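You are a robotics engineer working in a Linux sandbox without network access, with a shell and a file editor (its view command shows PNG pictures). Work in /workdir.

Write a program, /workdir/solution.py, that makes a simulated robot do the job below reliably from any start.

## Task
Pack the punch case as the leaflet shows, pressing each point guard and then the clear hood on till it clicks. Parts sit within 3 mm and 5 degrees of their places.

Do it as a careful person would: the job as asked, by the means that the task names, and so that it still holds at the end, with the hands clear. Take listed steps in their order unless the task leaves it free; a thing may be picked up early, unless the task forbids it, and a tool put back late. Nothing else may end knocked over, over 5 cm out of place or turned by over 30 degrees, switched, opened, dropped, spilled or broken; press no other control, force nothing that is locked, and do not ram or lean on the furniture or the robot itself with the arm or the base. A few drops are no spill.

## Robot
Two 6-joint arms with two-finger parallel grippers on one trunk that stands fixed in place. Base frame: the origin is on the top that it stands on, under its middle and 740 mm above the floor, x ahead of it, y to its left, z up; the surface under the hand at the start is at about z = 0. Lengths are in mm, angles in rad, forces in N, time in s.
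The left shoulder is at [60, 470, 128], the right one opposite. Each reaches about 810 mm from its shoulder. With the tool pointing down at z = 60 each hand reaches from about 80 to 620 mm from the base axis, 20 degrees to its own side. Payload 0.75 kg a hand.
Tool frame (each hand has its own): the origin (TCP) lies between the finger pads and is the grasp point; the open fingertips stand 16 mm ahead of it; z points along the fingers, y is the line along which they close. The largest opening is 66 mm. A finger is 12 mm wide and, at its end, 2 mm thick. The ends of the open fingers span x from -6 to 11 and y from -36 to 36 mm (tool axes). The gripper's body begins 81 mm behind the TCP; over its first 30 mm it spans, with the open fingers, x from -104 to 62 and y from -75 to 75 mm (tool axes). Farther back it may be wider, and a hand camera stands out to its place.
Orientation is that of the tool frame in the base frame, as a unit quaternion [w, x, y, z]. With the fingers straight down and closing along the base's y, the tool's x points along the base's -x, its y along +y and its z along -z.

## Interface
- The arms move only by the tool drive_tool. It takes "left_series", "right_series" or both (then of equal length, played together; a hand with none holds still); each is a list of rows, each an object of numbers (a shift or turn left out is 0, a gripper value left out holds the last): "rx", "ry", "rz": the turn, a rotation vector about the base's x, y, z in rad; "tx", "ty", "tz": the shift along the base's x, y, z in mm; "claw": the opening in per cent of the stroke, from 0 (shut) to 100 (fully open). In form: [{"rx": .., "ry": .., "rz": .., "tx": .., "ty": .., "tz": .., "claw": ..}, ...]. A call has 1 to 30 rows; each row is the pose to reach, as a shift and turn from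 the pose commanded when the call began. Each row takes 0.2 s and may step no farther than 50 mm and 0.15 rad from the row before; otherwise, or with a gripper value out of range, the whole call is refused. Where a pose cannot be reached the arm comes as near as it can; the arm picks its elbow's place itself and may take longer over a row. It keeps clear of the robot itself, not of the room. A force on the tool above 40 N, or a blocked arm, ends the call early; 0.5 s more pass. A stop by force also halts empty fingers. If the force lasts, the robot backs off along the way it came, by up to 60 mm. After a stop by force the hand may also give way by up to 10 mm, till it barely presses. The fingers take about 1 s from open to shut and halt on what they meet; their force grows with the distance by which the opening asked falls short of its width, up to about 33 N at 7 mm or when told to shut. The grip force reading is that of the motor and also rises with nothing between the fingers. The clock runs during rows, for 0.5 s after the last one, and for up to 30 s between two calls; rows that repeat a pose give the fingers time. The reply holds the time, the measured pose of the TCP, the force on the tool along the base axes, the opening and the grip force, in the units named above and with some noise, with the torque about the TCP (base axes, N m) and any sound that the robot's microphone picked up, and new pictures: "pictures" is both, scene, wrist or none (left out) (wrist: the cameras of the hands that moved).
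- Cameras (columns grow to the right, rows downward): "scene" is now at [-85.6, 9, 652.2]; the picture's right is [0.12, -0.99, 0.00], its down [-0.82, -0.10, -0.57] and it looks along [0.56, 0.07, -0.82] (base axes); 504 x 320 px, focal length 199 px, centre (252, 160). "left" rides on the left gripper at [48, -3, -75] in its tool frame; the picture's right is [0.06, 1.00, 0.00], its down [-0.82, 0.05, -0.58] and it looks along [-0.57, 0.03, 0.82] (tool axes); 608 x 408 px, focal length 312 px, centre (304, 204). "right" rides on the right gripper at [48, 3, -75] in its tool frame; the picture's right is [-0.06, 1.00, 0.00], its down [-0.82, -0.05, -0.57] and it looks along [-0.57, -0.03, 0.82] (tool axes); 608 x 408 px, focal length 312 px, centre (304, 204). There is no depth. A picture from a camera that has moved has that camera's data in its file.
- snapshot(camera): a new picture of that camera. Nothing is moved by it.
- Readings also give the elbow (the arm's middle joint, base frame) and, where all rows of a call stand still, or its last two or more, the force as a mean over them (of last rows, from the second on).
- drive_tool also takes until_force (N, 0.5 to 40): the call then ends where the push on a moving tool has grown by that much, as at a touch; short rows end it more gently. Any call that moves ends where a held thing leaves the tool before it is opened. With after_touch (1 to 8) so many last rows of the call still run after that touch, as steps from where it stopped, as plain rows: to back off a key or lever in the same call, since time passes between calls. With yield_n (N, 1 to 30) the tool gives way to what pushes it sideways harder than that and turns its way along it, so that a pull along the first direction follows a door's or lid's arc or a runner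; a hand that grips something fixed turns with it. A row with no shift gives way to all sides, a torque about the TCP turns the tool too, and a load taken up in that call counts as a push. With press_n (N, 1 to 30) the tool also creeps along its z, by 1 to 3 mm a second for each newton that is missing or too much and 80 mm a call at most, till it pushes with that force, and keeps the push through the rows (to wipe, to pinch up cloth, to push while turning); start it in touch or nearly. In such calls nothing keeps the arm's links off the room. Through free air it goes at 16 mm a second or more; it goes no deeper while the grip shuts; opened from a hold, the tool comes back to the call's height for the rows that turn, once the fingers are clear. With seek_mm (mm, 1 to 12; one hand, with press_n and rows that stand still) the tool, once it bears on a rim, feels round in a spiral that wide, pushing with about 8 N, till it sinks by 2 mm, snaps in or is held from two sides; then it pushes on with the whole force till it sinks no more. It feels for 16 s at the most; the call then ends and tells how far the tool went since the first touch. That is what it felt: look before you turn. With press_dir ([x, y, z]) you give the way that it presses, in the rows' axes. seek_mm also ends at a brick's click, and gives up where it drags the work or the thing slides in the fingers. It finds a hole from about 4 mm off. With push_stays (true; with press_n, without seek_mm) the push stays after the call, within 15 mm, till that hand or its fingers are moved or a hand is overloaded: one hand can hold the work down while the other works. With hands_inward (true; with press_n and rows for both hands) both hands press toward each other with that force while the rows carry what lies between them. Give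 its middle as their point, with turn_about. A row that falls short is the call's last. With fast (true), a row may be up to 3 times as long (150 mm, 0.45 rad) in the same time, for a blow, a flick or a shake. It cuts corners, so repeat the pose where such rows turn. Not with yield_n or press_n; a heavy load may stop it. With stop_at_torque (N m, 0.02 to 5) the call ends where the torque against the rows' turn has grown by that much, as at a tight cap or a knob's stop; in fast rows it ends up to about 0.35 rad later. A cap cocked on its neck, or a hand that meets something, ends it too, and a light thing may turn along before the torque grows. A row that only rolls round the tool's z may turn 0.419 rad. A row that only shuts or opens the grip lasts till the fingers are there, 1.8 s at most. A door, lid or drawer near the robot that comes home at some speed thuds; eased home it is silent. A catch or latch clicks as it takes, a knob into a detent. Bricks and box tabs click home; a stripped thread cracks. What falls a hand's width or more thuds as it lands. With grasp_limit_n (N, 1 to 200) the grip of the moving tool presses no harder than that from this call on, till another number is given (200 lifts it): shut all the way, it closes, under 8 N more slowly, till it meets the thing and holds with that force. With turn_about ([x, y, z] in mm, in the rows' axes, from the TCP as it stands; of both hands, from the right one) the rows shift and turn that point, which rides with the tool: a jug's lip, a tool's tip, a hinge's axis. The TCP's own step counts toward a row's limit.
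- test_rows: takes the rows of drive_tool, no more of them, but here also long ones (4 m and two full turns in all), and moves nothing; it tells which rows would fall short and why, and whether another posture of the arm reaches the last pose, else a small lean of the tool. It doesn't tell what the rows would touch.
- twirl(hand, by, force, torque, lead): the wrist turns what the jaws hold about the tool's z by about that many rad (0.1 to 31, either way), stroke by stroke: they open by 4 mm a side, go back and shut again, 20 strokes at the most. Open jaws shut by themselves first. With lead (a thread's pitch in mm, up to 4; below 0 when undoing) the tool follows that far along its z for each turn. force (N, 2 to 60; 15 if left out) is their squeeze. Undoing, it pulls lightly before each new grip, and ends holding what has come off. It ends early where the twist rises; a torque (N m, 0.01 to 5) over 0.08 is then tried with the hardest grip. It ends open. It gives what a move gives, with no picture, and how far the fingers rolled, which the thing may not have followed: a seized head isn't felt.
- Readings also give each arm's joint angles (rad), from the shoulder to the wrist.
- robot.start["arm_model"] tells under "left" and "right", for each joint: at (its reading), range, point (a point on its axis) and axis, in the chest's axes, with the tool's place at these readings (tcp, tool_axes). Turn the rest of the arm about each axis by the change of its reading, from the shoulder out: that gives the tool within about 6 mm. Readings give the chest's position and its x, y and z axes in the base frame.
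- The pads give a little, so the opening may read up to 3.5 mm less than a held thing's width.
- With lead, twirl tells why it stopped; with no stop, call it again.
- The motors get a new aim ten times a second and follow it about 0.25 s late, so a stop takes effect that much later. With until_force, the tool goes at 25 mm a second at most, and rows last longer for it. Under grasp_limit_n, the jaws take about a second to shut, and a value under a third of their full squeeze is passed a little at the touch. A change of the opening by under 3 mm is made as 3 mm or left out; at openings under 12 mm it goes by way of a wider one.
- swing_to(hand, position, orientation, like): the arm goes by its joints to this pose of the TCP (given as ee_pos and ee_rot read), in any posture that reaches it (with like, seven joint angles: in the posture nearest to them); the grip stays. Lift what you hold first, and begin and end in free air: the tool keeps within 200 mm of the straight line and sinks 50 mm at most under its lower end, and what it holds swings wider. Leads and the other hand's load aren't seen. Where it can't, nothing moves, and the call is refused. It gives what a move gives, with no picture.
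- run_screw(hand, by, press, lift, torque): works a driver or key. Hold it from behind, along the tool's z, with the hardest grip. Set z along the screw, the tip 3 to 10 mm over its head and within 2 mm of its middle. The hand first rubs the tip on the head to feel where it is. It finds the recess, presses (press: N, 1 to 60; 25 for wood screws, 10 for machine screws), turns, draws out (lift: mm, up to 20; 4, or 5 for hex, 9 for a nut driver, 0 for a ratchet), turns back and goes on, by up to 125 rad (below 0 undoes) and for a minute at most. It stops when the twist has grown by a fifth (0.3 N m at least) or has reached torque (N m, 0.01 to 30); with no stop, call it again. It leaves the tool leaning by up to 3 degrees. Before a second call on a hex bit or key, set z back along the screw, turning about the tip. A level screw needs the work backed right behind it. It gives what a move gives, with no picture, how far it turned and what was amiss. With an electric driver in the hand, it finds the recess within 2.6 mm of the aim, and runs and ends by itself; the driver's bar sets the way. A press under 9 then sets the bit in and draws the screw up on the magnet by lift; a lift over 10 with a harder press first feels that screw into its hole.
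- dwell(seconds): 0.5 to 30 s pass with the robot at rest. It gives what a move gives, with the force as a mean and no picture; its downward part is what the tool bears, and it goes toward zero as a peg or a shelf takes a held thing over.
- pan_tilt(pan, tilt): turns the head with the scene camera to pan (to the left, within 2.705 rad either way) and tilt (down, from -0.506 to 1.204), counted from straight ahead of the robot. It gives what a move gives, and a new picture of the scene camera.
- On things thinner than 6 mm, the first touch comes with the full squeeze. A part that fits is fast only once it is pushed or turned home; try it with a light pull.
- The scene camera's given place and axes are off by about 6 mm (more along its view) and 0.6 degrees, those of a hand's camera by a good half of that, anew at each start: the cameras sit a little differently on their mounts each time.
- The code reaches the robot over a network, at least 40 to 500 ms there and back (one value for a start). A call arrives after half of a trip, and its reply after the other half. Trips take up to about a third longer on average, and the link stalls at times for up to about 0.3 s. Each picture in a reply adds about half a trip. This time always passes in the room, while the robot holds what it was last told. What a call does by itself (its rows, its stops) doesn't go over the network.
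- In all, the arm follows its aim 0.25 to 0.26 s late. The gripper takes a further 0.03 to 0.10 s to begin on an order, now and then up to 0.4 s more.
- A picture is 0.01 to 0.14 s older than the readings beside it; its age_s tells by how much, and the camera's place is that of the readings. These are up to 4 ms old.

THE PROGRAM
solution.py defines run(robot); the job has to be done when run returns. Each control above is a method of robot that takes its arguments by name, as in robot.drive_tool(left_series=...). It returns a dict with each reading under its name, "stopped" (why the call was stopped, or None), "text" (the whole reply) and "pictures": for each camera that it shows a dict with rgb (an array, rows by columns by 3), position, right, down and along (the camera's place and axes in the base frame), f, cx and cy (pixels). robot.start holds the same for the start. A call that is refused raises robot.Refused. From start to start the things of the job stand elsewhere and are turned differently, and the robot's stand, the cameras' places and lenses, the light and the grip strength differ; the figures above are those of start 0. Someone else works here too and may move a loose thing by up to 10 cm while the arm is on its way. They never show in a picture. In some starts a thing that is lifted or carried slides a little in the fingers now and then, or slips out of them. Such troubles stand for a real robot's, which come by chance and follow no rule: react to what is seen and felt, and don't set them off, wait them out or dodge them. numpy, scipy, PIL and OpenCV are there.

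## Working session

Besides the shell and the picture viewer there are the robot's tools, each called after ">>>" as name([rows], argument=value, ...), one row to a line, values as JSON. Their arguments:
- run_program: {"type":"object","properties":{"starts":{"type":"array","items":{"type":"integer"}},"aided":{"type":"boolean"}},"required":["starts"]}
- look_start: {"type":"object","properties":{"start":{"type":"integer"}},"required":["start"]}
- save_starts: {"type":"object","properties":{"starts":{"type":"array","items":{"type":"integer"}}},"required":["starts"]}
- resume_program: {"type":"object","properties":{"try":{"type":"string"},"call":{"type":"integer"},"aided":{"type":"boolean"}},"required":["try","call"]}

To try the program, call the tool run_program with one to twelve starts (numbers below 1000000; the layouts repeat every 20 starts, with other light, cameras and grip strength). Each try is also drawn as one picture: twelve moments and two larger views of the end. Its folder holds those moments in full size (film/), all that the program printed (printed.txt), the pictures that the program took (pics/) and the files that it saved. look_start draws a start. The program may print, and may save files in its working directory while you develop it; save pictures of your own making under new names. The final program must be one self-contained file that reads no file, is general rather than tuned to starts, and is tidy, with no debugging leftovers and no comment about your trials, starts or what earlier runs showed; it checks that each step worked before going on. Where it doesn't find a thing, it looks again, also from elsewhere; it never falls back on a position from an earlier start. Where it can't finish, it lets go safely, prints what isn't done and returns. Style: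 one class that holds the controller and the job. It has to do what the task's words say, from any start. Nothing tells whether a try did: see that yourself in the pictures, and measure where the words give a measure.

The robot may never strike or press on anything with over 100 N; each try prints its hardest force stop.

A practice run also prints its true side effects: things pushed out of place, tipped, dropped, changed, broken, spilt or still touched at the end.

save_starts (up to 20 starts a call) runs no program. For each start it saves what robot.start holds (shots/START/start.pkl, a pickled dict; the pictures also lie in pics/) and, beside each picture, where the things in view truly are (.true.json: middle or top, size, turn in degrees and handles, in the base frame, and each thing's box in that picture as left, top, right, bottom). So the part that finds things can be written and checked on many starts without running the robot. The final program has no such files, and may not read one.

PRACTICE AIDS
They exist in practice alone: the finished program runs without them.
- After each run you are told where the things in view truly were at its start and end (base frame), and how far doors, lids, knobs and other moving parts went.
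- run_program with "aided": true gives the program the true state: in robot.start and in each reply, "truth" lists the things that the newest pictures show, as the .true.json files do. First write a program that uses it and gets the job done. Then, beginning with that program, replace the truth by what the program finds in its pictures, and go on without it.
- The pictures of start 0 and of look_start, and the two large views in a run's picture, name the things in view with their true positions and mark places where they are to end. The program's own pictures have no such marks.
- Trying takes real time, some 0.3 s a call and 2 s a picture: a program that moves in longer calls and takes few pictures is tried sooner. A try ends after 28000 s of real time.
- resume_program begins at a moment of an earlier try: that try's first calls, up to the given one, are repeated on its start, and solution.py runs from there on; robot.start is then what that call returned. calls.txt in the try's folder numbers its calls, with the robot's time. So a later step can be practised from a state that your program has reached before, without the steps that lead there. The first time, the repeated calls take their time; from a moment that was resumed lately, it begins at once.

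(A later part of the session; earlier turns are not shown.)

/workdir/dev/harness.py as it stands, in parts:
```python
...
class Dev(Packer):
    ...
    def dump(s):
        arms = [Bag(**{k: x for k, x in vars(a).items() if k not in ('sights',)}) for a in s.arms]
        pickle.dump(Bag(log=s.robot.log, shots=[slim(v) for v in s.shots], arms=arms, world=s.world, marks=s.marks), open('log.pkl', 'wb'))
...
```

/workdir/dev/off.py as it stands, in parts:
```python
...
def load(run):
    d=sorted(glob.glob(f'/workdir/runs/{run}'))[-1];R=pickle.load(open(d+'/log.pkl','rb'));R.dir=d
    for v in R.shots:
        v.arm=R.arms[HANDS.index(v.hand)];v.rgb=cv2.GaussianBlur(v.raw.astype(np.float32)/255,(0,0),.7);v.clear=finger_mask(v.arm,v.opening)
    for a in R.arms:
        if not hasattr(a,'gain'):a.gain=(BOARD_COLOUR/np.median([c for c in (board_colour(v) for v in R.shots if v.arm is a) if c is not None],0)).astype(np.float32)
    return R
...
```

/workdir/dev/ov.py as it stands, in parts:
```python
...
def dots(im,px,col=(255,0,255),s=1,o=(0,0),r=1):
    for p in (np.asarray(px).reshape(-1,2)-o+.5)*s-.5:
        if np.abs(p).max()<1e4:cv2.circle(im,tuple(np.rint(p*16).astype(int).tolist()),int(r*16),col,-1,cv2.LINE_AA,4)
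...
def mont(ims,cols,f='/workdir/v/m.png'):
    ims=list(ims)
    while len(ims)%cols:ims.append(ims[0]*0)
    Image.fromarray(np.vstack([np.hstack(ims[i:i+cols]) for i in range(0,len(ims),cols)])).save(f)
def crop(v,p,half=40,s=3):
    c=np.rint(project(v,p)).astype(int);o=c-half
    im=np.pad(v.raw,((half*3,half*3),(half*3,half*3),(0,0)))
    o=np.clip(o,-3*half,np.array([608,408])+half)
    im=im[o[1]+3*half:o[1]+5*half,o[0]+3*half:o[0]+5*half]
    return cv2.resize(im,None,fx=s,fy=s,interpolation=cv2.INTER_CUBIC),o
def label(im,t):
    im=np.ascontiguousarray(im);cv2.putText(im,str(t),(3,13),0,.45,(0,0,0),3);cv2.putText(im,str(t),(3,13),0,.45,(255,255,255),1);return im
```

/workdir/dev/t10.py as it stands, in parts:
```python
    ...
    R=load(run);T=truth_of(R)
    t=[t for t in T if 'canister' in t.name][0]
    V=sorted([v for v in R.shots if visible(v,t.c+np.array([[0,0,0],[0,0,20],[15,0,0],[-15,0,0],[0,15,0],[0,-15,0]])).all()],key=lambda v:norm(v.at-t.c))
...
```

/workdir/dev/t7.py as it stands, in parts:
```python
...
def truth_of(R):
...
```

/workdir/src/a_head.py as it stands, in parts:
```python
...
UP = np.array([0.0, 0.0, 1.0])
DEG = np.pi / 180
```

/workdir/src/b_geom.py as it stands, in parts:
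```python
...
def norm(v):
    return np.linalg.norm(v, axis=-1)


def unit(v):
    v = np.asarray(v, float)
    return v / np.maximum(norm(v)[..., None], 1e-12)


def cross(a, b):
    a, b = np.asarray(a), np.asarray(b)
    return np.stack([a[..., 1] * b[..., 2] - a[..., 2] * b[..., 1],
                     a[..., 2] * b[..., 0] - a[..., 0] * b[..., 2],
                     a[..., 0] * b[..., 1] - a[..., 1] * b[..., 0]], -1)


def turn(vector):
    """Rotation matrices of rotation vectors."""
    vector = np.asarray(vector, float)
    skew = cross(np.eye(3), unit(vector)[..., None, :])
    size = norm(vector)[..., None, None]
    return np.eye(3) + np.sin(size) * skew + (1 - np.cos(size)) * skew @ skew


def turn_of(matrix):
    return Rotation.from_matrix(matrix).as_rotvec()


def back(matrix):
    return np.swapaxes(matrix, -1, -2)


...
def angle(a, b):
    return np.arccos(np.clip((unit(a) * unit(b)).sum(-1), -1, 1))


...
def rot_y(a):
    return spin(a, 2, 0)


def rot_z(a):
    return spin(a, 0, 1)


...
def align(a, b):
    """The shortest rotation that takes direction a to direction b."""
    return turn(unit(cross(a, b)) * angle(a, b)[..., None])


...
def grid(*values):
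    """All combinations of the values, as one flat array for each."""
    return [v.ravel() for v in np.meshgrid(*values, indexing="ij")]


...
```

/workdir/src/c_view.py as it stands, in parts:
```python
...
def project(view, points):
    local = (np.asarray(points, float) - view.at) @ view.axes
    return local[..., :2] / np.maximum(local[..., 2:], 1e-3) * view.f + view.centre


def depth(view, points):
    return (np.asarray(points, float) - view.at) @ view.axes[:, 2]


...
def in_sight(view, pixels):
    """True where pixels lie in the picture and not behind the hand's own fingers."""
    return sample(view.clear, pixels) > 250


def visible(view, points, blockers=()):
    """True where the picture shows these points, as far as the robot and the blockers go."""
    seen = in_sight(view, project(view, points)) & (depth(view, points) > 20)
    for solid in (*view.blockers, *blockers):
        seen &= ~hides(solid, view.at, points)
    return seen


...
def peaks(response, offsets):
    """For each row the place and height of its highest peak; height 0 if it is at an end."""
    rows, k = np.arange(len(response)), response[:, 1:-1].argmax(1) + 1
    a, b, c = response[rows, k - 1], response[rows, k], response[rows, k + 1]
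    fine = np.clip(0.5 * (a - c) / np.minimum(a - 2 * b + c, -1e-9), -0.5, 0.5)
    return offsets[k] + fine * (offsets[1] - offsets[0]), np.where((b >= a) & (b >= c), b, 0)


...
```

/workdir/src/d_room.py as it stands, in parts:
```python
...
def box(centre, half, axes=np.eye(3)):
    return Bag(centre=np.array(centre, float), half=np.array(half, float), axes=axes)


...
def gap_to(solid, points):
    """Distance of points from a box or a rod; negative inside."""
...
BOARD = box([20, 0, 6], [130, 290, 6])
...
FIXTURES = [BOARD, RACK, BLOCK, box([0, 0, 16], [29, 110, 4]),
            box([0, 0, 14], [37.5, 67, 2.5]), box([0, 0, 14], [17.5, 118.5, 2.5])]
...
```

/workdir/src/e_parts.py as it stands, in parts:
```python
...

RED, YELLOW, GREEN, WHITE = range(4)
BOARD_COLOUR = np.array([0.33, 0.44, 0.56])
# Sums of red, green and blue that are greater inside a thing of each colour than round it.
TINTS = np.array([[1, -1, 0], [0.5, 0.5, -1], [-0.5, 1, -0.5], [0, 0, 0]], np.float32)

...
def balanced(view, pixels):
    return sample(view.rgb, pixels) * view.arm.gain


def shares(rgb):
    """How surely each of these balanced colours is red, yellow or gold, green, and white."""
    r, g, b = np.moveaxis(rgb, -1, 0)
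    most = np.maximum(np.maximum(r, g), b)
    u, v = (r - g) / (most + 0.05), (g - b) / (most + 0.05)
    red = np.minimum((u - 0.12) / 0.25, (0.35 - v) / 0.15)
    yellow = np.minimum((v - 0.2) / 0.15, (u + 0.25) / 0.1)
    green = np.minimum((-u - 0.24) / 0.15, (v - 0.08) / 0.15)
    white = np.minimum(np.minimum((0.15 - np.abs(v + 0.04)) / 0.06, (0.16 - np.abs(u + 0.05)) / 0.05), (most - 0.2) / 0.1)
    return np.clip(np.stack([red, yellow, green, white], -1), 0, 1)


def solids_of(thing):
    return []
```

View /workdir/v/m.png

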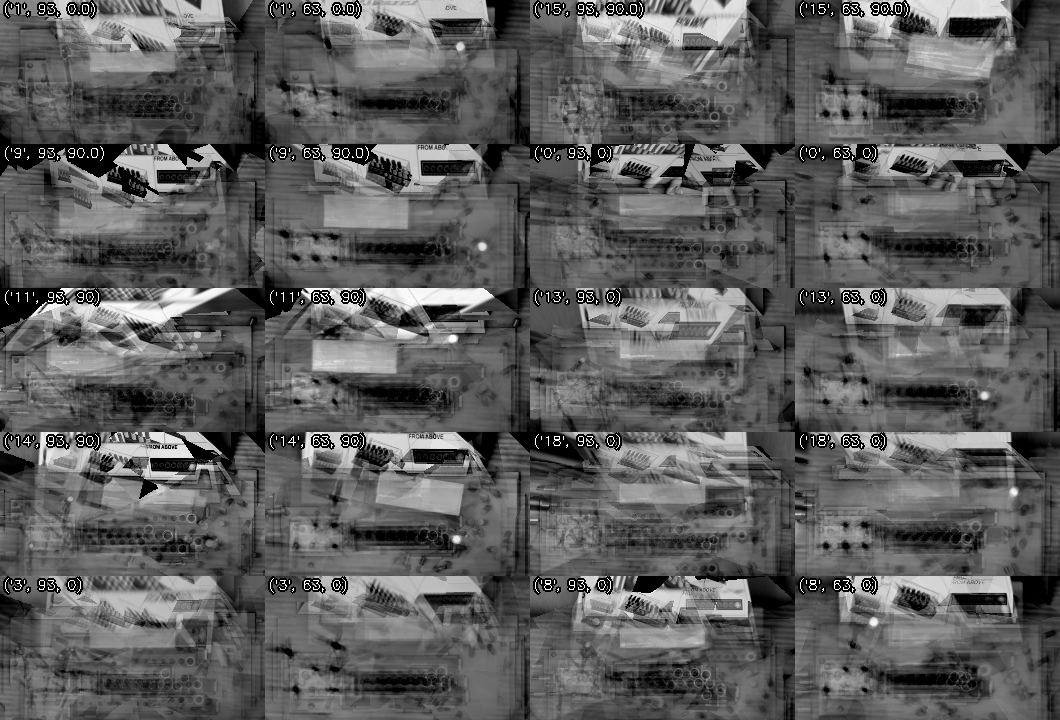

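```bash
cd /workdir && python3 - <<'E'
s=open('src/e_parts.py').read()
s=s[:s.index("def solids_of")].rstrip()+"\n"
open('src/e_colour.py','w').write(s)
E
rm src/e_parts.py
cat > src/f_things.py <<'E'


# ---------------------------------------------------------------- the things

# A thing has a kind, a centre and axes. Its z points the way that is up in the packed case.
# A round kind is made of cylinders: radius, half length, middle along z, rounding, colour.
POINT_HALF, POINT_AT, SHANK_HALF, SHANK_AT = 14.5, 20.5, 19.0, -16.0
SIZES = (("small", "red", 7.0), ("medium", "yellow", 8.5), ("large", "green", 10.0))
PUNCHES = [Bag(name=f"{size} punch", radius=r, half=35.0,
               pieces=[(r - 3, POINT_HALF, POINT_AT, 0.5, YELLOW), (r, SHANK_HALF, SHANK_AT, 0.5, WHITE)])
           for size, _, r in SIZES]
GUARDS = [Bag(name=f"{colour} guard", radius=r, half=11.5, pieces=[(r, 11.5, 0.0, 1.2, k)])
          for k, (_, colour, r) in enumerate(SIZES)]
CANISTER = Bag(name="canister", radius=11.0, half=24.0, pieces=[(11.0, 24.0, 0.0, 0.8, WHITE)])
HOOD = Bag(name="hood", size=np.array([25.5, 106.5, 40.5]))
LEAFLET = Bag(name="leaflet", size=np.array([0.0, 210.0, 153.0]))


def new_thing(kind, centre, axes):
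    return Bag(kind=kind, centre=np.array(centre, float), axes=axes, support=0.0, packed=False, facing=False)


def solids_of(thing):
    if thing.kind is HOOD:
        return [box(thing.centre, HOOD.size, thing.axes)]
    if thing.kind is LEAFLET:
        return [box(thing.centre + 20 * thing.axes[:, 0], LEAFLET.size + [20, 2, 2], thing.axes)]
    return [box(thing.centre + at * thing.axes[:, 2], [radius, half + 1.5 * (thing.kind in PUNCHES)], thing.axes)
            for radius, half, at, _, _ in thing.kind.pieces]


def ground(points, fixtures=FIXTURES):
    """The height of what lies under these points."""
    height = np.zeros(points.shape[:-1])
    for solid in fixtures:
        over = (np.abs(points - solid.centre)[..., :2] < solid.half[:2]).all(-1)
        height = np.maximum(height, over * (solid.centre[2] + solid.half[2]))
    return height


# A cylinder's outline: which end each point is on (0 for a side), and where along that stretch.
OUTLINE_END = np.repeat([0, 0, -1, 1], 8)
OUTLINE_SIDE = np.repeat([-1, 1, 0, 0], 8)
OUTLINE_SHARE = np.tile(np.linspace(-0.86, 0.86, 8), 4)


def cylinder_outline(eye, centre, axis, radius, half, rim):
    """Points round the outlines of cylinders as the eye sees them, their normals, and which count."""
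    along = ((eye - centre) * axis).sum(-1, keepdims=True)
    aside = eye - centre - along * axis
    graze = np.arccos(np.minimum(radius / (norm(aside)[..., None] + 1e-9), 1))
    face_shows = OUTLINE_END * along > half
    around = np.where(face_shows, np.pi - (np.pi - graze) * OUTLINE_SHARE, graze * OUTLINE_SHARE)
    around = np.where(OUTLINE_END == 0, graze * OUTLINE_SIDE, around)[..., None]
    centre, axis, aside = centre[..., None, :], axis[..., None, :], unit(aside)[..., None, :]
    radial = np.cos(around) * aside + np.sin(around) * cross(axis, aside)
    offsets = np.where(OUTLINE_END == 0, OUTLINE_SHARE, OUTLINE_END)[:, None] * (half - rim) * axis + (radius - rim) * radial
    normals = unit(cross(np.where(OUTLINE_END[:, None] == 0, axis, cross(axis, radial)), centre + offsets - eye))
    normals *= np.sign((normals * offsets).sum(-1, keepdims=True))
    return centre + offsets + rim * normals, normals, face_shows | (graze > 0.6)


def box_edges(size, step):
    """Points along the edges of a box, with the outward directions of the two faces that meet there."""
    rows = []
    for i, j, k in ((0, 1, 2), (1, 2, 0), (2, 0, 1)):
        count = int(2 * size[k] / step)
        for a, b, t in zip(*grid((-1, 1), (-1, 1), (np.arange(count) * 2 + 1) / max(count, 1) - 1)):
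            one, two = a * np.eye(3)[i], b * np.eye(3)[j]
            rows.append([(one + two + t * np.eye(3)[k]) * size, one, two])
    return np.moveaxis(np.array(rows), 1, 0)


HOOD.edges = box_edges(HOOD.size, 9)
LEAFLET.edges = box_edges(LEAFLET.size, 12)
LEAFLET.edges = LEAFLET.edges[:, (LEAFLET.edges[0, :, 2] < 0) & (LEAFLET.edges[1:, :, 0].sum(0) < 0)]


def outline(kind, centre, axes, eye):
    """Points on the outline of things of one kind, their normals, which count, and the colour inside."""
    if kind in (HOOD, LEAFLET):
        points, one, two = (edges @ back(axes) for edges in kind.edges)
        points = points + centre[..., None, :]
        normals = unit(cross(cross(one, two), points - eye))
        shows = [((eye - points) * face).sum(-1) > 0 for face in (one, two)]
        outward = one + two if kind is HOOD else one + two + axes[..., None, :, 0]
        normals *= np.sign((normals * outward).sum(-1, keepdims=True))
        counts = (shows[0] != shows[1]) | (kind is LEAFLET)
        return points, normals, counts, np.full(counts.shape[-1], MILKY if kind is HOOD else WHITE)
    found = []
    for radius, half, at, rim, colour in kind.pieces:
        points, normals, counts = cylinder_outline(eye, centre + at * axes[..., 2], axes[..., 2], radius, half, rim)
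        found.append((points, normals, counts & (OUTLINE_END * at >= 0), np.full(len(OUTLINE_END), colour)))
    return [np.concatenate(some, axis) for some, axis in zip(zip(*found), (-2, -2, -1, 0))]


def steps_in(inner, outer, colours):
    """How much the picture falls off from inner to outer colours, on the outline of these colours."""
    fall = inner - outer
    return np.where(colours == WHITE, norm(fall) / 1.7, (fall * TINTS[colours]).sum(-1))


def likeness(kind, centres, axes, views):
    """For each of many poses, how well a thing of this kind would stand out there in the pictures."""
    total, count = 0.0, 8.0
    for view in views:
        points, normals, counts, colours = outline(kind, centres, axes, view.at)
        width = max(1.6, 1.5 * depth(view, np.mean(centres, 0)) / view.f)
        pixels = [project(view, points + way * width * normals) for way in (-1, 1)]
        inner, outer = (balanced(view, some) for some in pixels)
        score = np.clip(steps_in(inner, outer, colours) / np.where(colours < WHITE, 0.22, 0.1), -1, 1)
        if kind in PUNCHES:
            score *= np.where(colours == WHITE, 0.5, 1)
        elif kind is not HOOD:
            score *= shares(inner)[..., colours[0]]
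        counts = counts & in_sight(view, pixels[0]) & in_sight(view, pixels[1])
        total, count = total + (score * counts).sum(-1), count + counts.sum(-1)
    return total / count


def fit_pose(thing, views, spread, reaches, blockers):
    """Fits a thing's pose to its outlines, given the covariance of its turn and place.

    Its support becomes the share of the outline that is found where it belongs.
    """
    centre0, axes0, prior = thing.centre, thing.axes, np.linalg.inv(spread)
    thing.support, thing.sought, thing.spread = 0.0, 0, spread
    for reach in reaches:
        rows = []
        for view in views:
            points, normals, counts, colours = outline(thing.kind, thing.centre, thing.axes, view.at)
            counts = counts & visible(view, points, blockers)
            points, normals, colours = points[counts], normals[counts], colours[counts]
            pixel = depth(view, points)[:, None] / view.f
            span = np.ceil(max(reach * view.f / norm(thing.centre - view.at), 2))
            offsets = np.arange(-span - 1, span + 1.01, 0.5)
            lines = project(view, points[:, None] + normals[:, None] * (offsets * pixel)[..., None])
            rgb = balanced(view, lines)
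            response = steps_in(rgb[:, :-4], rgb[:, 4:], colours[:, None])
            shift, height = peaks(response * (1 - 0.4 * (offsets[2:-2] / span) ** 2), offsets[2:-2])
            found = height > np.where(colours < WHITE, 0.04, 0.015)
            rows.append(np.c_[points + normals * shift[:, None] * pixel, points, normals, pixel, found,
                              colours][in_sight(view, lines).all(1)])
        rows = np.vstack(rows)
        if len(rows) < 8:
            return thing
        edges, normals, pixel, found = rows[:, :3], rows[:, 6:9], rows[:, 9], rows[:, 10]
        local, noise = (rows[:, 3:6] - thing.centre) @ thing.axes, np.hypot(0.5 * pixel, 0.25)
        trust = found * np.where((rows[:, 11] == WHITE) & (thing.kind in PUNCHES), 0.3, 1)
        for _ in range(4):
            levers = local @ thing.axes.T
            miss = ((edges - thing.centre - levers) * normals).sum(1)
            slope = np.c_[cross(levers, normals), normals]
            width = np.maximum(noise, 0.3 * reach)
            weight = 0.25 * trust / (width ** 2 + miss ** 2)
            thing.spread = np.linalg.inv(slope.T * weight @ slope + prior)
            away = np.r_[turn_of(thing.axes @ axes0.T), thing.centre - centre0]
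            step = thing.spread @ (slope.T * weight @ miss - prior @ away)
            thing.axes, thing.centre = turn(step[:3]) @ thing.axes, thing.centre + step[3:]
        thing.support, thing.sought = (found * np.exp(-0.5 * (miss / (1.5 * noise)) ** 2)).sum() / (len(rows) + 4), len(rows)
    return thing


def spread_of(turns, shifts, axes=np.eye(3)):
    """A covariance from the doubts in turn (degrees) about, and shift along, each of these axes."""
    both = np.kron(np.eye(2), axes)
    return both @ np.diag(np.r_[np.ones(3) * turns * DEG, np.ones(3) * shifts] ** 2) @ both.T
E
sed -i 's/RED, YELLOW, GREEN, WHITE = range(4)/RED, YELLOW, GREEN, WHITE, MILKY = range(5)/; s/\[0, 0, 0\]\], np.float32)/[0, 0, 0], [0, 0, 1]], np.float32)/' src/e_colour.py
cat > src/g_find.py <<'E'


# ---------------------------------------------------------------- finding things

def views_of(point, views, blockers, count):
    """The nearest few pictures that show this point."""
    views = [view for view in views if visible(view, point[None], blockers)[0]]
    return sorted(views, key=lambda view: norm(view.at - point))[:count]


def summits(height, least, size):
    """Indices of the local highs of a map, the highest first."""
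    tops = np.argwhere((height >= cv2.dilate(height, np.ones((size, size)))) & (height > least))
    return tops[np.argsort(-height[tuple(tops.T)])]


def find_leaflet(views):
    """The leaflet, by its lower edge and its sides."""
    def poses(x, y, yaw):
        axes = rot_z(yaw * DEG) @ rot_y(30 * DEG)
        return np.c_[x, y, 0 * x] + LEAFLET.size[2] * axes[..., 2], axes

    x, y, yaw = grid(np.arange(150, 290, 2.5), [0.0], np.arange(-12, 12.1, 1))
    best = likeness(LEAFLET, *poses(x, y, yaw), views).argmax()
    along, x, yaw = grid(np.arange(-130, 131, 2.5), x[best] + np.array([-2, 0, 2]), yaw[best] + np.array([-0.7, 0, 0.7]))
    centres, axes = poses(x - along * np.sin(yaw * DEG), along, yaw)
    best = likeness(LEAFLET, centres, axes, views).argmax()
    leaflet = new_thing(LEAFLET, centres[best], axes[best])
    return fit_pose(leaflet, views, spread_of([0.2, 0.2, 2], [4, 4, 0.5]), (4, 3, 2), FIXTURES[:3])


def find_hood(views):
    """The hood, standing or on its side, by the rectangles of its top and bottom. Its facing is left open."""
    step = 3.0
    x, y = np.arange(-300, 260, step), np.arange(-440, 441, step)

    def slopes(z):
        points = np.stack(grid(x, y, [z]), -1).reshape(len(x), len(y), 3)
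        total, count = 0, 2
        for view in views:
            pixels = project(view, points)
            blue = cv2.GaussianBlur(balanced(view, pixels)[..., 2], (0, 0), 0.7)
            seen = cv2.erode(np.uint8(in_sight(view, pixels)), np.ones((5, 5))).astype(np.float32)
            slope = np.stack(np.gradient(blue), -1)
            total, count = total + slope * (seen / np.maximum(norm(slope), 0.02))[..., None], count + seen
        return (total / count[..., None]).astype(np.float32)

    levels = {z: slopes(z) for z in (0, 12, 51, 63, 81, 93)}
    around = np.stack(grid(*[np.arange(-40, 41) * step] * 2), -1).reshape(81, 81, 2)
    found = []
    for floor, lying in zip(*grid((0, 12), (0, 1))):
        half = HOOD.size[::-1] if lying else HOOD.size
        both, matches, yaws = levels[floor] + levels[floor + 2 * half[2]], [], np.arange(-90, 90, 2) * DEG
        for yaw in yaws:
            inside = np.clip((half[:2] - np.abs(around @ rot_z(yaw)[:2, :2])).min(-1) / step + 0.5, 0, 1)
            pattern = np.stack(np.gradient(inside), -1).astype(np.float32)
            matches.append(cv2.matchTemplate(both, pattern, cv2.TM_CCORR))
        for i, j in summits(np.max(matches, 0), 0, 5)[:5]:
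            yaw = yaws[np.array(matches)[:, i, j].argmax()]
            dx, dy, turned = grid(*[np.arange(-3, 3.1, 1.5)] * 2, np.array([-1, 0, 1]) * DEG)
            centres = np.c_[x[i + 40] + dx, y[j + 40] + dy, floor + half[2] + 0 * dx]
            axes = rot_z(yaw + turned) @ rot_y(lying * np.pi / 2)
            scores = likeness(HOOD, centres, axes, views_of(centres[0], views, [], 8))
            found.append((np.max(scores), centres[np.argmax(scores)], axes[np.argmax(scores)]))
    score, centre, axes = max(found, key=lambda row: row[0])
    hood = fit_pose(new_thing(HOOD, centre, axes), views, spread_of([0.3, 0.3, 2], [3, 3, 0.5]), (3, 2, 1.5), FIXTURES[:3])
    hood.score = score
    return hood


def rest_poses(kind, spot, tilts):
    """Poses in which a thing may rest with its first piece near this spot."""
    poses = []
    for tilt in np.array(tilts) * DEG:
        turns = 1 if tilt == 0 else 12 if tilt == np.pi / 2 and kind not in PUNCHES else 24 if tilt == np.pi / 2 else 16
        dx, dy, yaw = grid(*[np.arange(-5, 5.1, 2.5)] * 2, np.arange(turns) * (np.pi if turns == 12 else 2 * np.pi) / turns)
        axes = rot_z(yaw) @ rot_y(tilt)
        centres = np.c_[spot[0] + dx, spot[1] + dy, 0 * dx] - kind.pieces[0][2] * axes[..., 2] * [1, 1, 0]
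        lowest = centres - kind.half * np.sign(np.cos(tilt).round(3)) * axes[..., 2]
        floor = ground(lowest, [BOARD] if kind in PUNCHES and tilt == 0 else FIXTURES)
        centres[:, 2] = floor + kind.half * abs(np.cos(tilt)) + kind.radius * np.sin(tilt)
        poses.append((centres, axes))
    return [np.concatenate(some) for some in zip(*poses)]


def fit_resting(thing, views, blockers, reaches=(4, 2.5, 1.5, 1)):
    """Fits a thing freely and as standing or lying flat; the flat fit wins unless it is clearly worse."""
    kind = thing.kind
    free = fit_pose(Bag(**vars(thing)), views, spread_of(12, 4), reaches, blockers)
    axis = free.axes[:, 2]
    standing = abs(axis[2]) > 0.7
    rest = UP * np.sign(axis[2]) if standing else unit(axis * [1, 1, 0])
    if angle(axis, rest) > 22 * DEG:
        return free
    floor = ground(free.centre, [BOARD] if kind in PUNCHES and standing else FIXTURES)
    flat = Bag(**{**vars(free), "axes": align(axis, rest) @ free.axes,
                  "centre": np.r_[free.centre[:2], floor + (kind.half if standing else kind.radius)]})
    fit_pose(flat, views, spread_of([0.3, 0.3, 10], [3, 3, 0.5]), reaches[-3:], blockers)
    return flat if flat.support > free.support - 0.08 else free


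# What to look for in each colour at each height over the ground, and at which tilts it may rest.
LAYERS = [(RED, 9, [(GUARDS[0], (0, 50, 90))]), (GREEN, 11, [(GUARDS[2], (0, 50, 90))]),
          (YELLOW, 55, [(punch, (0,)) for punch in PUNCHES]),
          (YELLOW, 10, [(GUARDS[1], (0, 50, 90))] + [(punch, (90,)) for punch in PUNCHES]),
          (WHITE, 20, [(CANISTER, (0, 60, 90))])]


def find_parts(views, known, screens):
    """Parts that the pictures show besides the known ones. Screens are things that hide parts."""
    x, y = np.arange(-300, 240, 3.0), np.arange(-460, 461, 3.0)
    flat = np.stack(grid(x, y, [0.0]), -1)
    found = []
    for colour, height, options in LAYERS:
        blockers = FIXTURES[:3] + [solid for thing in screens + known + found for solid in solids_of(thing)]
        points = flat + (height + ground(flat, [BOARD] if height > 50 else FIXTURES))[:, None] * UP
        votes = np.array([shares(balanced(view, project(view, points)))[:, colour] for view in views])
        some = (votes > 0.5).any(0)
        if colour == WHITE:
            some &= votes.sum(0) > 0.4 * sum(in_sight(view, project(view, points)) for view in views)
        seen = np.array([visible(view, points[some], blockers) for view in views])
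        agree = np.zeros(len(points), np.float32)
        agree[some] = (votes[:, some] * seen).sum(0) / (seen.sum(0) + 0.4)
        agree = agree.reshape(len(x), len(y))
        agree = cv2.GaussianBlur(agree, (0, 0), 2.0 if colour == WHITE else 0.9) - 0.5 * cv2.GaussianBlur(agree, (0, 0), 7)
        for i, j in summits(agree, 0.27, 5)[:12]:
            spot = points[i * len(y) + j]
            if any(gap_to(solid, spot) < 3 for thing in found for solid in solids_of(thing)):
                continue
            near, tries = views_of(spot, views, blockers, 6), []
            for kind, tilts in options if near else ():
                centres, axes = rest_poses(kind, spot, tilts)
                scores = likeness(kind, centres, axes, near[:4])
                if scores.max() > 0.2:
                    thing = fit_resting(new_thing(kind, centres[scores.argmax()], axes[scores.argmax()]), near, blockers)
                    thing.score = likeness(kind, thing.centre[None], thing.axes[None], near)[0]
                    thing.agree = agree[i, j]; thing.near = near
                    tries.append(thing)
            if tries:
                best = max(tries, key=lambda thing: thing.support)
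                best.tries = tries
                if best.support > 0.3:
                    found.append(best)
    return found
E
cd dev && cat > t12.py <<'E'
from t7 import *
def show_thing(t,v,half=42,s=2):
    im,o=crop(v,t.centre,half,s);im=np.ascontiguousarray(im);P,N,ok,c=outline(t.kind,t.centre,t.axes,v.at);dots(im,project(v,P[ok]),(255,0,255),s,o,.6);return im
if __name__=='__main__':
  ims=[]
  for run in sys.argv[1:] or RUNS:
    R=load(run);T=truth_of(R);t0=time.time()
    L=find_leaflet(R.shots);t1=time.time();H=find_hood(R.shots);t2=time.time()
    e=L.centre-153*L.axes[:,2];h=[t for t in T if 'hood' in t.name][0]
    print(run,'leaf',e,np.degrees(turn_of(L.axes@rot_y(-30*DEG))),'%.2f'%L.support,[t.c[:2] for t in T if 'leaf' in t.name],'hood',H.centre-h.c,'yaw %.1f'%np.degrees(np.arctan2(H.axes[1,1],H.axes[0,1])),h.yaw,h.tilt,'%.2f %.2f'%(H.support,H.score),'t %.1f %.1f'%(t1-t0,t2-t1))
    pickle.dump((L.centre,L.axes,H.centre,H.axes),open(R.dir+'/lh.pkl','wb'))
E
python3 t12.py
```

```text
010_start1 leaf [182.29 -16.58   2.59] [-0.02  0.4   0.2 ] 0.71 [array([278., -17.])] hood [-176.16   10.68  -14.88] yaw 89.5 -90.0 0.0 0.28 0.35 t 1.0 2.8
010_start15 leaf [190.15  -0.09   2.21] [-0.2   0.33 -0.03] 0.82 [] hood [-192.86   82.97    0.  ] yaw 89.9 80.0 90.0 0.33 0.41 t 1.0 2.8
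010_start9 leaf [191.14  -0.55   1.93] [-0.16  0.3  -0.21] 0.66 [array([285.,   0.])] hood [-170.62  -45.92    2.74] yaw 89.5 -92.0 90.0 0.24 0.28 t 1.0 2.9
011_start0 leaf [189.73   0.53   2.03] [-0.12  0.33 -0.09] 0.70 [array([285.,   0.])] hood [-174.5   -73.59  -15.16] yaw 90.4 -90.0 0 0.32 0.35 t 1.0 2.9
011_start11 leaf [191.09   0.88   1.79] [0.3  0.29 0.42] 0.69 [array([285.,   0.])] hood [  2.47  -1.54 -11.65] yaw 88.6 -91.0 90 0.44 0.35 t 1.0 2.9
011_start13 leaf [191.62   3.15   2.49] [-0.16  0.38 -0.34] 0.73 [array([286.,   3.])] hood [-180.18   17.71  -27.67] yaw 90.2 -90.0 0 0.27 0.28 t 1.0 2.9
011_start14 leaf [190.12  21.15   1.67] [-0.03  0.3  -0.84] 0.73 [array([284.,  19.])] hood [-175.48   21.19   -0.16] yaw 89.9 -99.0 90 0.35 0.33 t 1.0 3.1
011_start18 leaf [189.37   0.24   3.17] [-0.14  0.49 -0.26] 0.78 [array([285.,   0.])] hood [-176.52   19.58  -15.12] yaw 88.6 -90.0 0 0.34 0.27 t 1.0 3.0
011_start3 leaf [191.58  -0.1    1.36] [-0.43  0.18 -0.97] 0.68 [array([285.,   0.])] hood [-175.15  -31.51  -15.05] yaw 89.9 -90.0 0 0.31 0.26 t 1.0 2.9
011_start8 leaf [189.38  -3.62   2.05] [-0.08  0.32 -0.3 ] 0.73 [] hood [-193.46 -299.41  -27.74] yaw -0.2 -90.0 0 0.32 0.26 t 1.0 2.9
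```

```bash
cd /workdir && python3 - <<'E'
s=open('src/f_things.py').read()
s=s.replace('''    return np.where(colours == WHITE, norm(fall) / 1.7, (fall * TINTS[colours]).sum(-1))
''','''    if (colours == MILKY).any():
        return np.maximum(fall[..., 2] + np.minimum(fall[..., 0], 0), -0.01)
    return np.where(colours == WHITE, norm(fall) / 1.7, (fall * TINTS[colours]).sum(-1))
''')
s=s.replace("np.where(colours < WHITE, 0.22, 0.1)","np.where(colours < WHITE, 0.22, 0.06 if kind is HOOD else 0.1)")
open('src/f_things.py','w').write(s)
s=open('src/e_colour.py').read()
s=s.replace(", [0, 0, 1]], np.float32)","], np.float32)")
open('src/e_colour.py','w').write(s)
s=open('src/g_find.py').read()
s=s.replace('''            blue = cv2.GaussianBlur(balanced(view, pixels)[..., 2], (0, 0), 0.7)
''','''            rgb = cv2.GaussianBlur(balanced(view, pixels), (0, 0), 0.7)
''').replace('''            slope = np.stack(np.gradient(blue), -1)
            total, count = total + slope * (seen / np.maximum(norm(slope), 0.02))[..., None], count + seen
''','''            red, blue = (np.stack(np.gradient(rgb[..., k]), -1) for k in (0, 2))
            milky = ((red + blue) * blue).sum(-1) > 0
            total, count = total + blue * (seen * milky / np.maximum(norm(blue), 0.015))[..., None], count + seen
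''').replace("np.c_[x, y, 0 * x] + LEAFLET","np.c_[x, y, 0 * x + 2] + LEAFLET").replace("    hood.score = score\n","    hood.score = score; hood.found = found\n")
open('src/g_find.py','w').write(s)
E
cd dev; sed -i "s/'t %.1f %.1f'%(t1-t0,t2-t1))/[(round(float(f[0]),2),int(norm(f[1]-h.c))) for f in sorted(H.found,key=lambda f:-f[0])[:4]])/; s/'leaf',e,np.degrees(turn_of(L.axes@rot_y(-30\*DEG))),'%.2f'%L.support,\[t.c\[:2\] for t in T if 'leaf' in t.name\],//" t12.py; python3 t12.py
```

```text
010_start1 hood [-285.08  155.74  -12.13] yaw 85.9 -90.0 0.0 0.52 0.43 [(0.43, 325), (0.43, 348), (0.41, 177), (0.4, 325)]
010_start15 hood [0.82 0.76 0.07] yaw 79.6 80.0 90.0 0.58 0.53 [(0.53, 1), (0.45, 33), (0.45, 304), (0.42, 33)]
010_start9 hood [-250.5    61.82  -12.68] yaw 86.9 -92.0 90.0 0.47 0.42 [(0.42, 258), (0.41, 14), (0.37, 280), (0.36, 315)]
011_start0 hood [-174.7   -47.05  -14.99] yaw 90.2 -90.0 0 0.35 0.39 [(0.39, 180), (0.36, 163), (0.36, 190), (0.34, 320)]
011_start11 hood [  2.47  -1.53 -11.65] yaw 88.6 -91.0 90 0.44 0.47 [(0.47, 13), (0.47, 259), (0.46, 272), (0.45, 290)]
011_start13 hood [-284.76  156.82  -11.43] yaw 85.9 -90.0 0 0.49 0.44 [(0.44, 325), (0.34, 313), (0.34, 180), (0.34, 304)]
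011_start14 hood [-284.9   219.52    2.7 ] yaw 86.0 -99.0 90 0.48 0.45 [(0.45, 359), (0.43, 301), (0.43, 378), (0.42, 279)]
011_start18 hood [-250.   -232.88  -12.74] yaw 87.7 -90.0 0 0.38 0.39 [(0.39, 341), (0.36, 286), (0.35, 38), (0.35, 299)]
011_start3 hood [-272.72   45.49  -27.53] yaw 85.2 -90.0 0 0.44 0.42 [(0.42, 277), (0.4, 277), (0.39, 296), (0.38, 281)]
011_start8 hood [-286.13 -136.64  -12.14] yaw 87.0 -90.0 0 0.48 0.41 [(0.41, 317), (0.39, 324), (0.39, 355), (0.35, 332)]
```

```bash
cd /workdir/dev && cat > t13.py <<'E'
from t7 import *
def true_hood(R):
    h=[t for t in truth_of(R) if 'hood' in t.name][0]
    return new_thing(HOOD,h.c,rot_z((h.yaw+90)*DEG)@rot_y(h.tilt*DEG))
if __name__=='__main__':
  ims=[]
  for run in ('010_start1','010_start9','011_start0','011_start11','011_start14','011_start18'):
    R=load(run);H=true_hood(R)
    V=sorted(R.shots,key=lambda v:-visible(v,H.centre+HOOD.edges[0]@H.axes.T).mean()/norm(v.at-H.centre)**.5)
    for v in V[:2]:
        im,o=crop(v,H.centre,160,1);im=np.ascontiguousarray(np.uint8(np.clip(im*v.arm.gain*1.15,0,255)));P,N,ok,c=outline(HOOD,H.centre,H.axes,v.at);dots(im,project(v,P[ok]+4*N[ok]),(255,0,255),1,o,.5);ims.append(label(im,run))
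  mont(ims,4)
E
python3 t13.py
```

```text
(no output)
```

View /workdir/v/m.png

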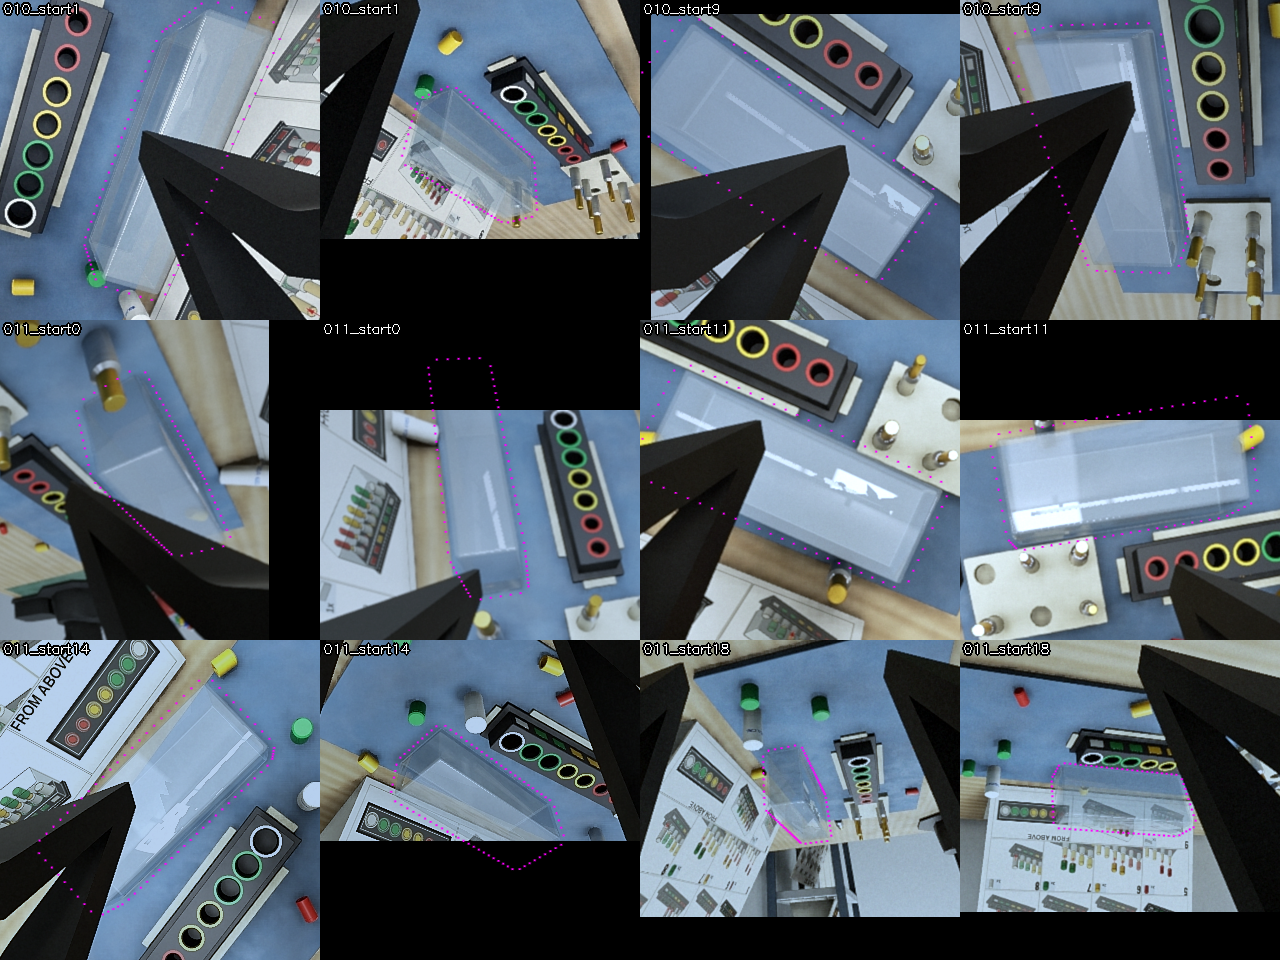

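```bash
cd /workdir/dev && cat > t14.py <<'E'
from t13 import *
x,y=np.arange(-200,260,3),np.arange(-390,391,3);ims=[]
for run in RUNS:
    R=load(run);H=true_hood(R);L=pickle.load(open(R.dir+'/lh.pkl','rb'));L=new_thing(LEAFLET,L[0],L[1])
    for z in(20,55):
        P=np.stack(grid(x,y,[z]),-1);tot=0;cnt=.5
        for v in R.shots:
            c=balanced(v,project(v,P));ratio=c[:,0]/(c[:,2]+.01);m=np.clip(np.minimum((ratio-.61)/.04,(1.0-ratio)/.06),0,1)*(c[:,2]>.3)
            s=visible(v,P,FIXTURES[:3]+solids_of(L));tot=tot+m*s;cnt=cnt+s
        im=np.uint8(np.clip((tot/cnt)*255,0,255)).reshape(len(x),len(y))[::-1,::-1]
        ims.append(label(np.dstack([im]*3),(run[9:],z,H.centre[2])))
mont(ims,4)
E
python3 t14.py
```

```text
(no output)
```

View /workdir/v/m.png

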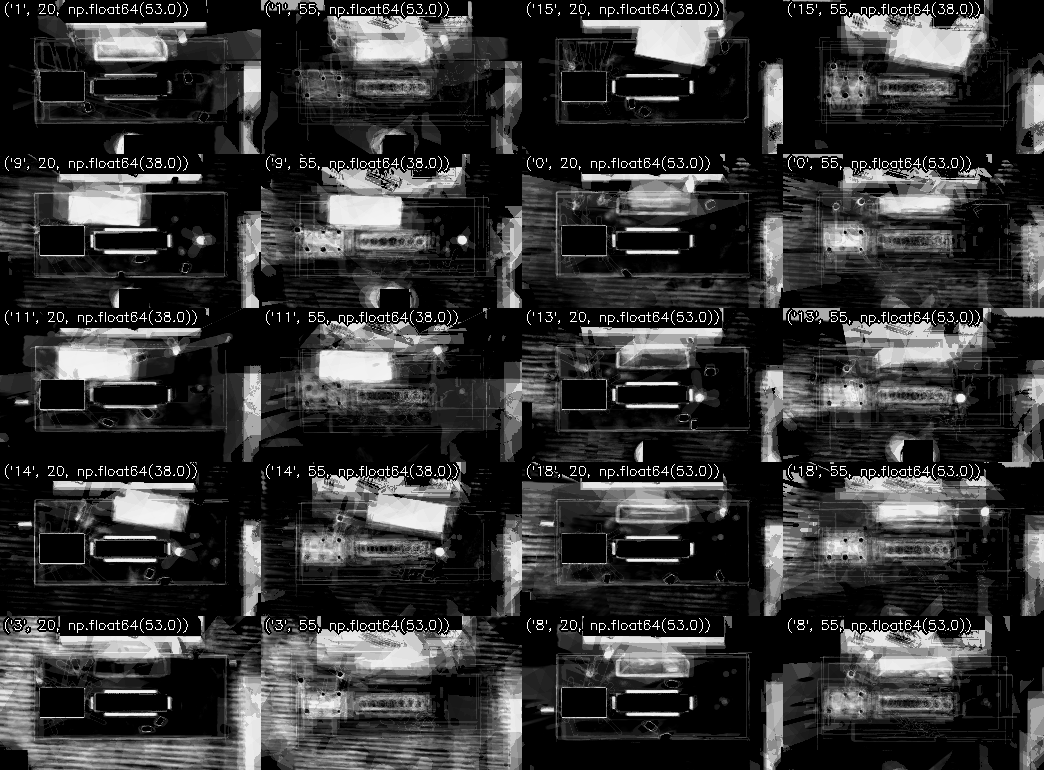

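```bash
cd /workdir && python3 - <<'E'
s=open('src/e_colour.py').read()
s=s.replace('''    return np.clip(np.stack([red, yellow, green, white], -1), 0, 1)''','''    milky = np.minimum(np.minimum((r / (b + 0.01) - 0.6) / 0.04, (-v - 0.02) / 0.04), (b - 0.3) / 0.1)
    return np.clip(np.stack([red, yellow, green, white, milky], -1), 0, 1)''').replace("green, and white.","green, white, and milky.")
open('src/e_colour.py','w').write(s)
s=open('src/f_things.py').read()
s=s.replace("np.maximum(fall[..., 2] + np.minimum(fall[..., 0], 0), -0.01)","fall[..., 2]")
s=s.replace('''        elif kind is not HOOD:
            score *= shares(inner)[..., colours[0]]
''','''        else:
            deeper = balanced(view, 2 * pixels[0] - pixels[1]) if kind is HOOD else inner
            score = np.maximum(score, 0) * shares(deeper)[..., colours[0]]
''')
open('src/f_things.py','w').write(s)
s=open('src/g_find.py').read()
a=s.index("def find_hood");b=s.index("def rest_poses")
s=s[:a]+'''def find_hood(views, leaflet):
    """The hood, standing or on its side, as a milky block with edges. Which way it opens is left open."""
    step = 3.0
    x, y = np.arange(-360, 330, step), np.arange(-500, 501, step)
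    around = np.stack(grid(*[np.arange(-42, 43) * step] * 2), -1).reshape(85, 85, 2)
    yaws, blockers, found = np.arange(-90, 90, 2) * DEG, FIXTURES[:3] + solids_of(leaflet), []
    for lying in (0, 1):
        half = HOOD.size[::-1] if lying else HOOD.size
        points = np.stack(grid(x, y, [2 * half[2]]), -1).reshape(len(x), len(y), 3)
        votes = np.array([shares(balanced(view, project(view, points)))[..., MILKY] for view in views])
        seen = np.array([in_sight(view, project(view, points)) for view in views])
        milky = (((votes * seen).sum(0) / (seen.sum(0) + 0.7)) ** 2).astype(np.float32)
        milky[(points - leaflet.centre) @ leaflet.axes[:, 0] > -25] = 0.3
        matches = []
        for yaw in yaws:
            beyond = (np.abs(around @ rot_z(yaw)[:2, :2]) - half[:2]).max(-1)
            inside, border = beyond < 0, (beyond > 3) & (beyond < 18)
            pattern = inside / inside.sum() - 0.7 * border / border.sum()
            matches.append(cv2.matchTemplate(milky, pattern.astype(np.float32), cv2.TM_CCORR))
        for i, j in summits(np.max(matches, 0), 0.1, 11)[:2]:
            centre, yaw = np.array([x[i + 42], y[j + 42], half[2]]), yaws[np.array(matches)[:, i, j].argmax()]
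            near = views_of(centre + 12 * UP, views, blockers, 8)
            if not near:
                continue
            for way, reach, floors in ((0, 30, (0, 12)), (1, 30, (0, 12)), (0, 6, (0, 12)), (1, 6, (0, 12))):
                shift, turned, floor = grid(np.arange(-reach, reach + 0.1, 2), np.arange(-6, 6.1, 1) * DEG * (1 - way) , floors)
                centres = centre * [1, 1, 0] + shift[:, None] * rot_z(yaw)[:, way] + (floor + half[2])[:, None] * UP
                axes = rot_z(yaw + turned) @ rot_y(lying * np.pi / 2)
                scores = likeness(HOOD, centres, axes, near)
                centre, yaw = centres[scores.argmax()], yaw + turned[scores.argmax()]
            found.append((scores.max(), centre, axes[scores.argmax()]))
    if not found:
        return None
    score, centre, axes = max(found, key=lambda row: row[0])
    hood = fit_pose(new_thing(HOOD, centre, axes), views, spread_of([0.3, 0.3, 2], [3, 3, 0.5]), (3, 2, 1.5), FIXTURES[:3])
    hood.score = score; hood.found = found
    return hood


'''+s[b:]
open('src/g_find.py','w').write(s)
E
cd dev; sed -i 's/H=find_hood(R.shots)/H=find_hood(R.shots,L)/' t12.py; time python3 t12.py
```

```text
010_start1 hood [ 0.71 -0.35 -0.71] yaw 90.3 -90.0 0.0 0.47 0.33 [(0.33, 1), (0.26, 28), (0.22, 116), (0.14, 40)]
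010_start15 hood [-0.07 -3.98  0.14] yaw 79.7 80.0 90.0 0.51 0.55 [(0.55, 3), (0.5, 20), (0.31, 88), (0.2, 83)]
010_start9 hood [-8.96  0.92 14.4 ] yaw 88.4 -92.0 90.0 0.44 0.50 [(0.5, 17), (0.48, 6), (0.4, 156), (0.14, 70)]
011_start0 hood [125.87 103.07 -26.67] yaw 89.9 -90.0 0 0.53 0.77 [(0.77, 163), (0.25, 40), (0.21, 13), (0.2, 136)]
011_start11 hood [ 135.05 -104.34    2.09] yaw 89.5 -91.0 90 0.48 0.49 [(0.49, 173), (0.47, 6), (0.42, 17), (0.33, 102)]
011_start13 hood [ 11.94 -23.96 -12.  ] yaw 89.7 -90.0 0 0.30 0.28 [(0.28, 28), (0.2, 44), (0.19, 31), (0.18, 38)]
011_start14 hood [ 62.99 -78.69  -0.31] yaw 168.3 -99.0 90 0.25 0.32 [(0.32, 102), (0.29, 7), (0.29, 19), (0.27, 287)]
011_start18 hood [ 0.51  5.41 -0.84] yaw 90.2 -90.0 0 0.23 0.25 [(0.25, 4), (0.22, 38), (0.22, 120), (0.2, 107)]
011_start3 hood [125.58 183.02 -15.64] yaw 67.8 -90.0 0 0.25 0.31 [(0.31, 222), (0.26, 74), (0.24, 124), (0.17, 29)]
011_start8 hood [-0.77 -3.6  -0.88] yaw 89.9 -90.0 0 0.22 0.28 [(0.28, 4), (0.21, 52), (0.2, 115), (0.19, 53)]
real	0m39.589s
user	0m40.050s
sys	0m0.951s
```

```bash
cd /workdir/dev && cat > t15.py <<'E'
from t13 import *
ims=[]
for run,k in (('010_start1',0),('011_start8',0),('011_start11',0),('011_start14',0)):
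    R=load(run);H=true_hood(R)
    V=sorted(R.shots,key=lambda v:-visible(v,H.centre+HOOD.edges[0]@H.axes.T).mean()/norm(v.at-H.centre)**.7)
    v=V[k];best=max((-1,1),key=lambda s:visible(v,H.centre+(HOOD.edges[0]@H.axes.T)[HOOD.edges[0][:,1]*s>70]).mean())
    im,o=crop(v,H.centre+H.axes[:,1]*80*best,80,4);im=np.ascontiguousarray(np.uint8(np.clip((im*v.arm.gain-60)*1.7,0,255)))
    dots(im,project(v,H.centre+HOOD.edges[0]@H.axes.T),(255,0,255),4,o,.9);ims.append(label(im[:560],run))
mont(ims,2)
E
python3 t15.py
```

```text
(no output)
```

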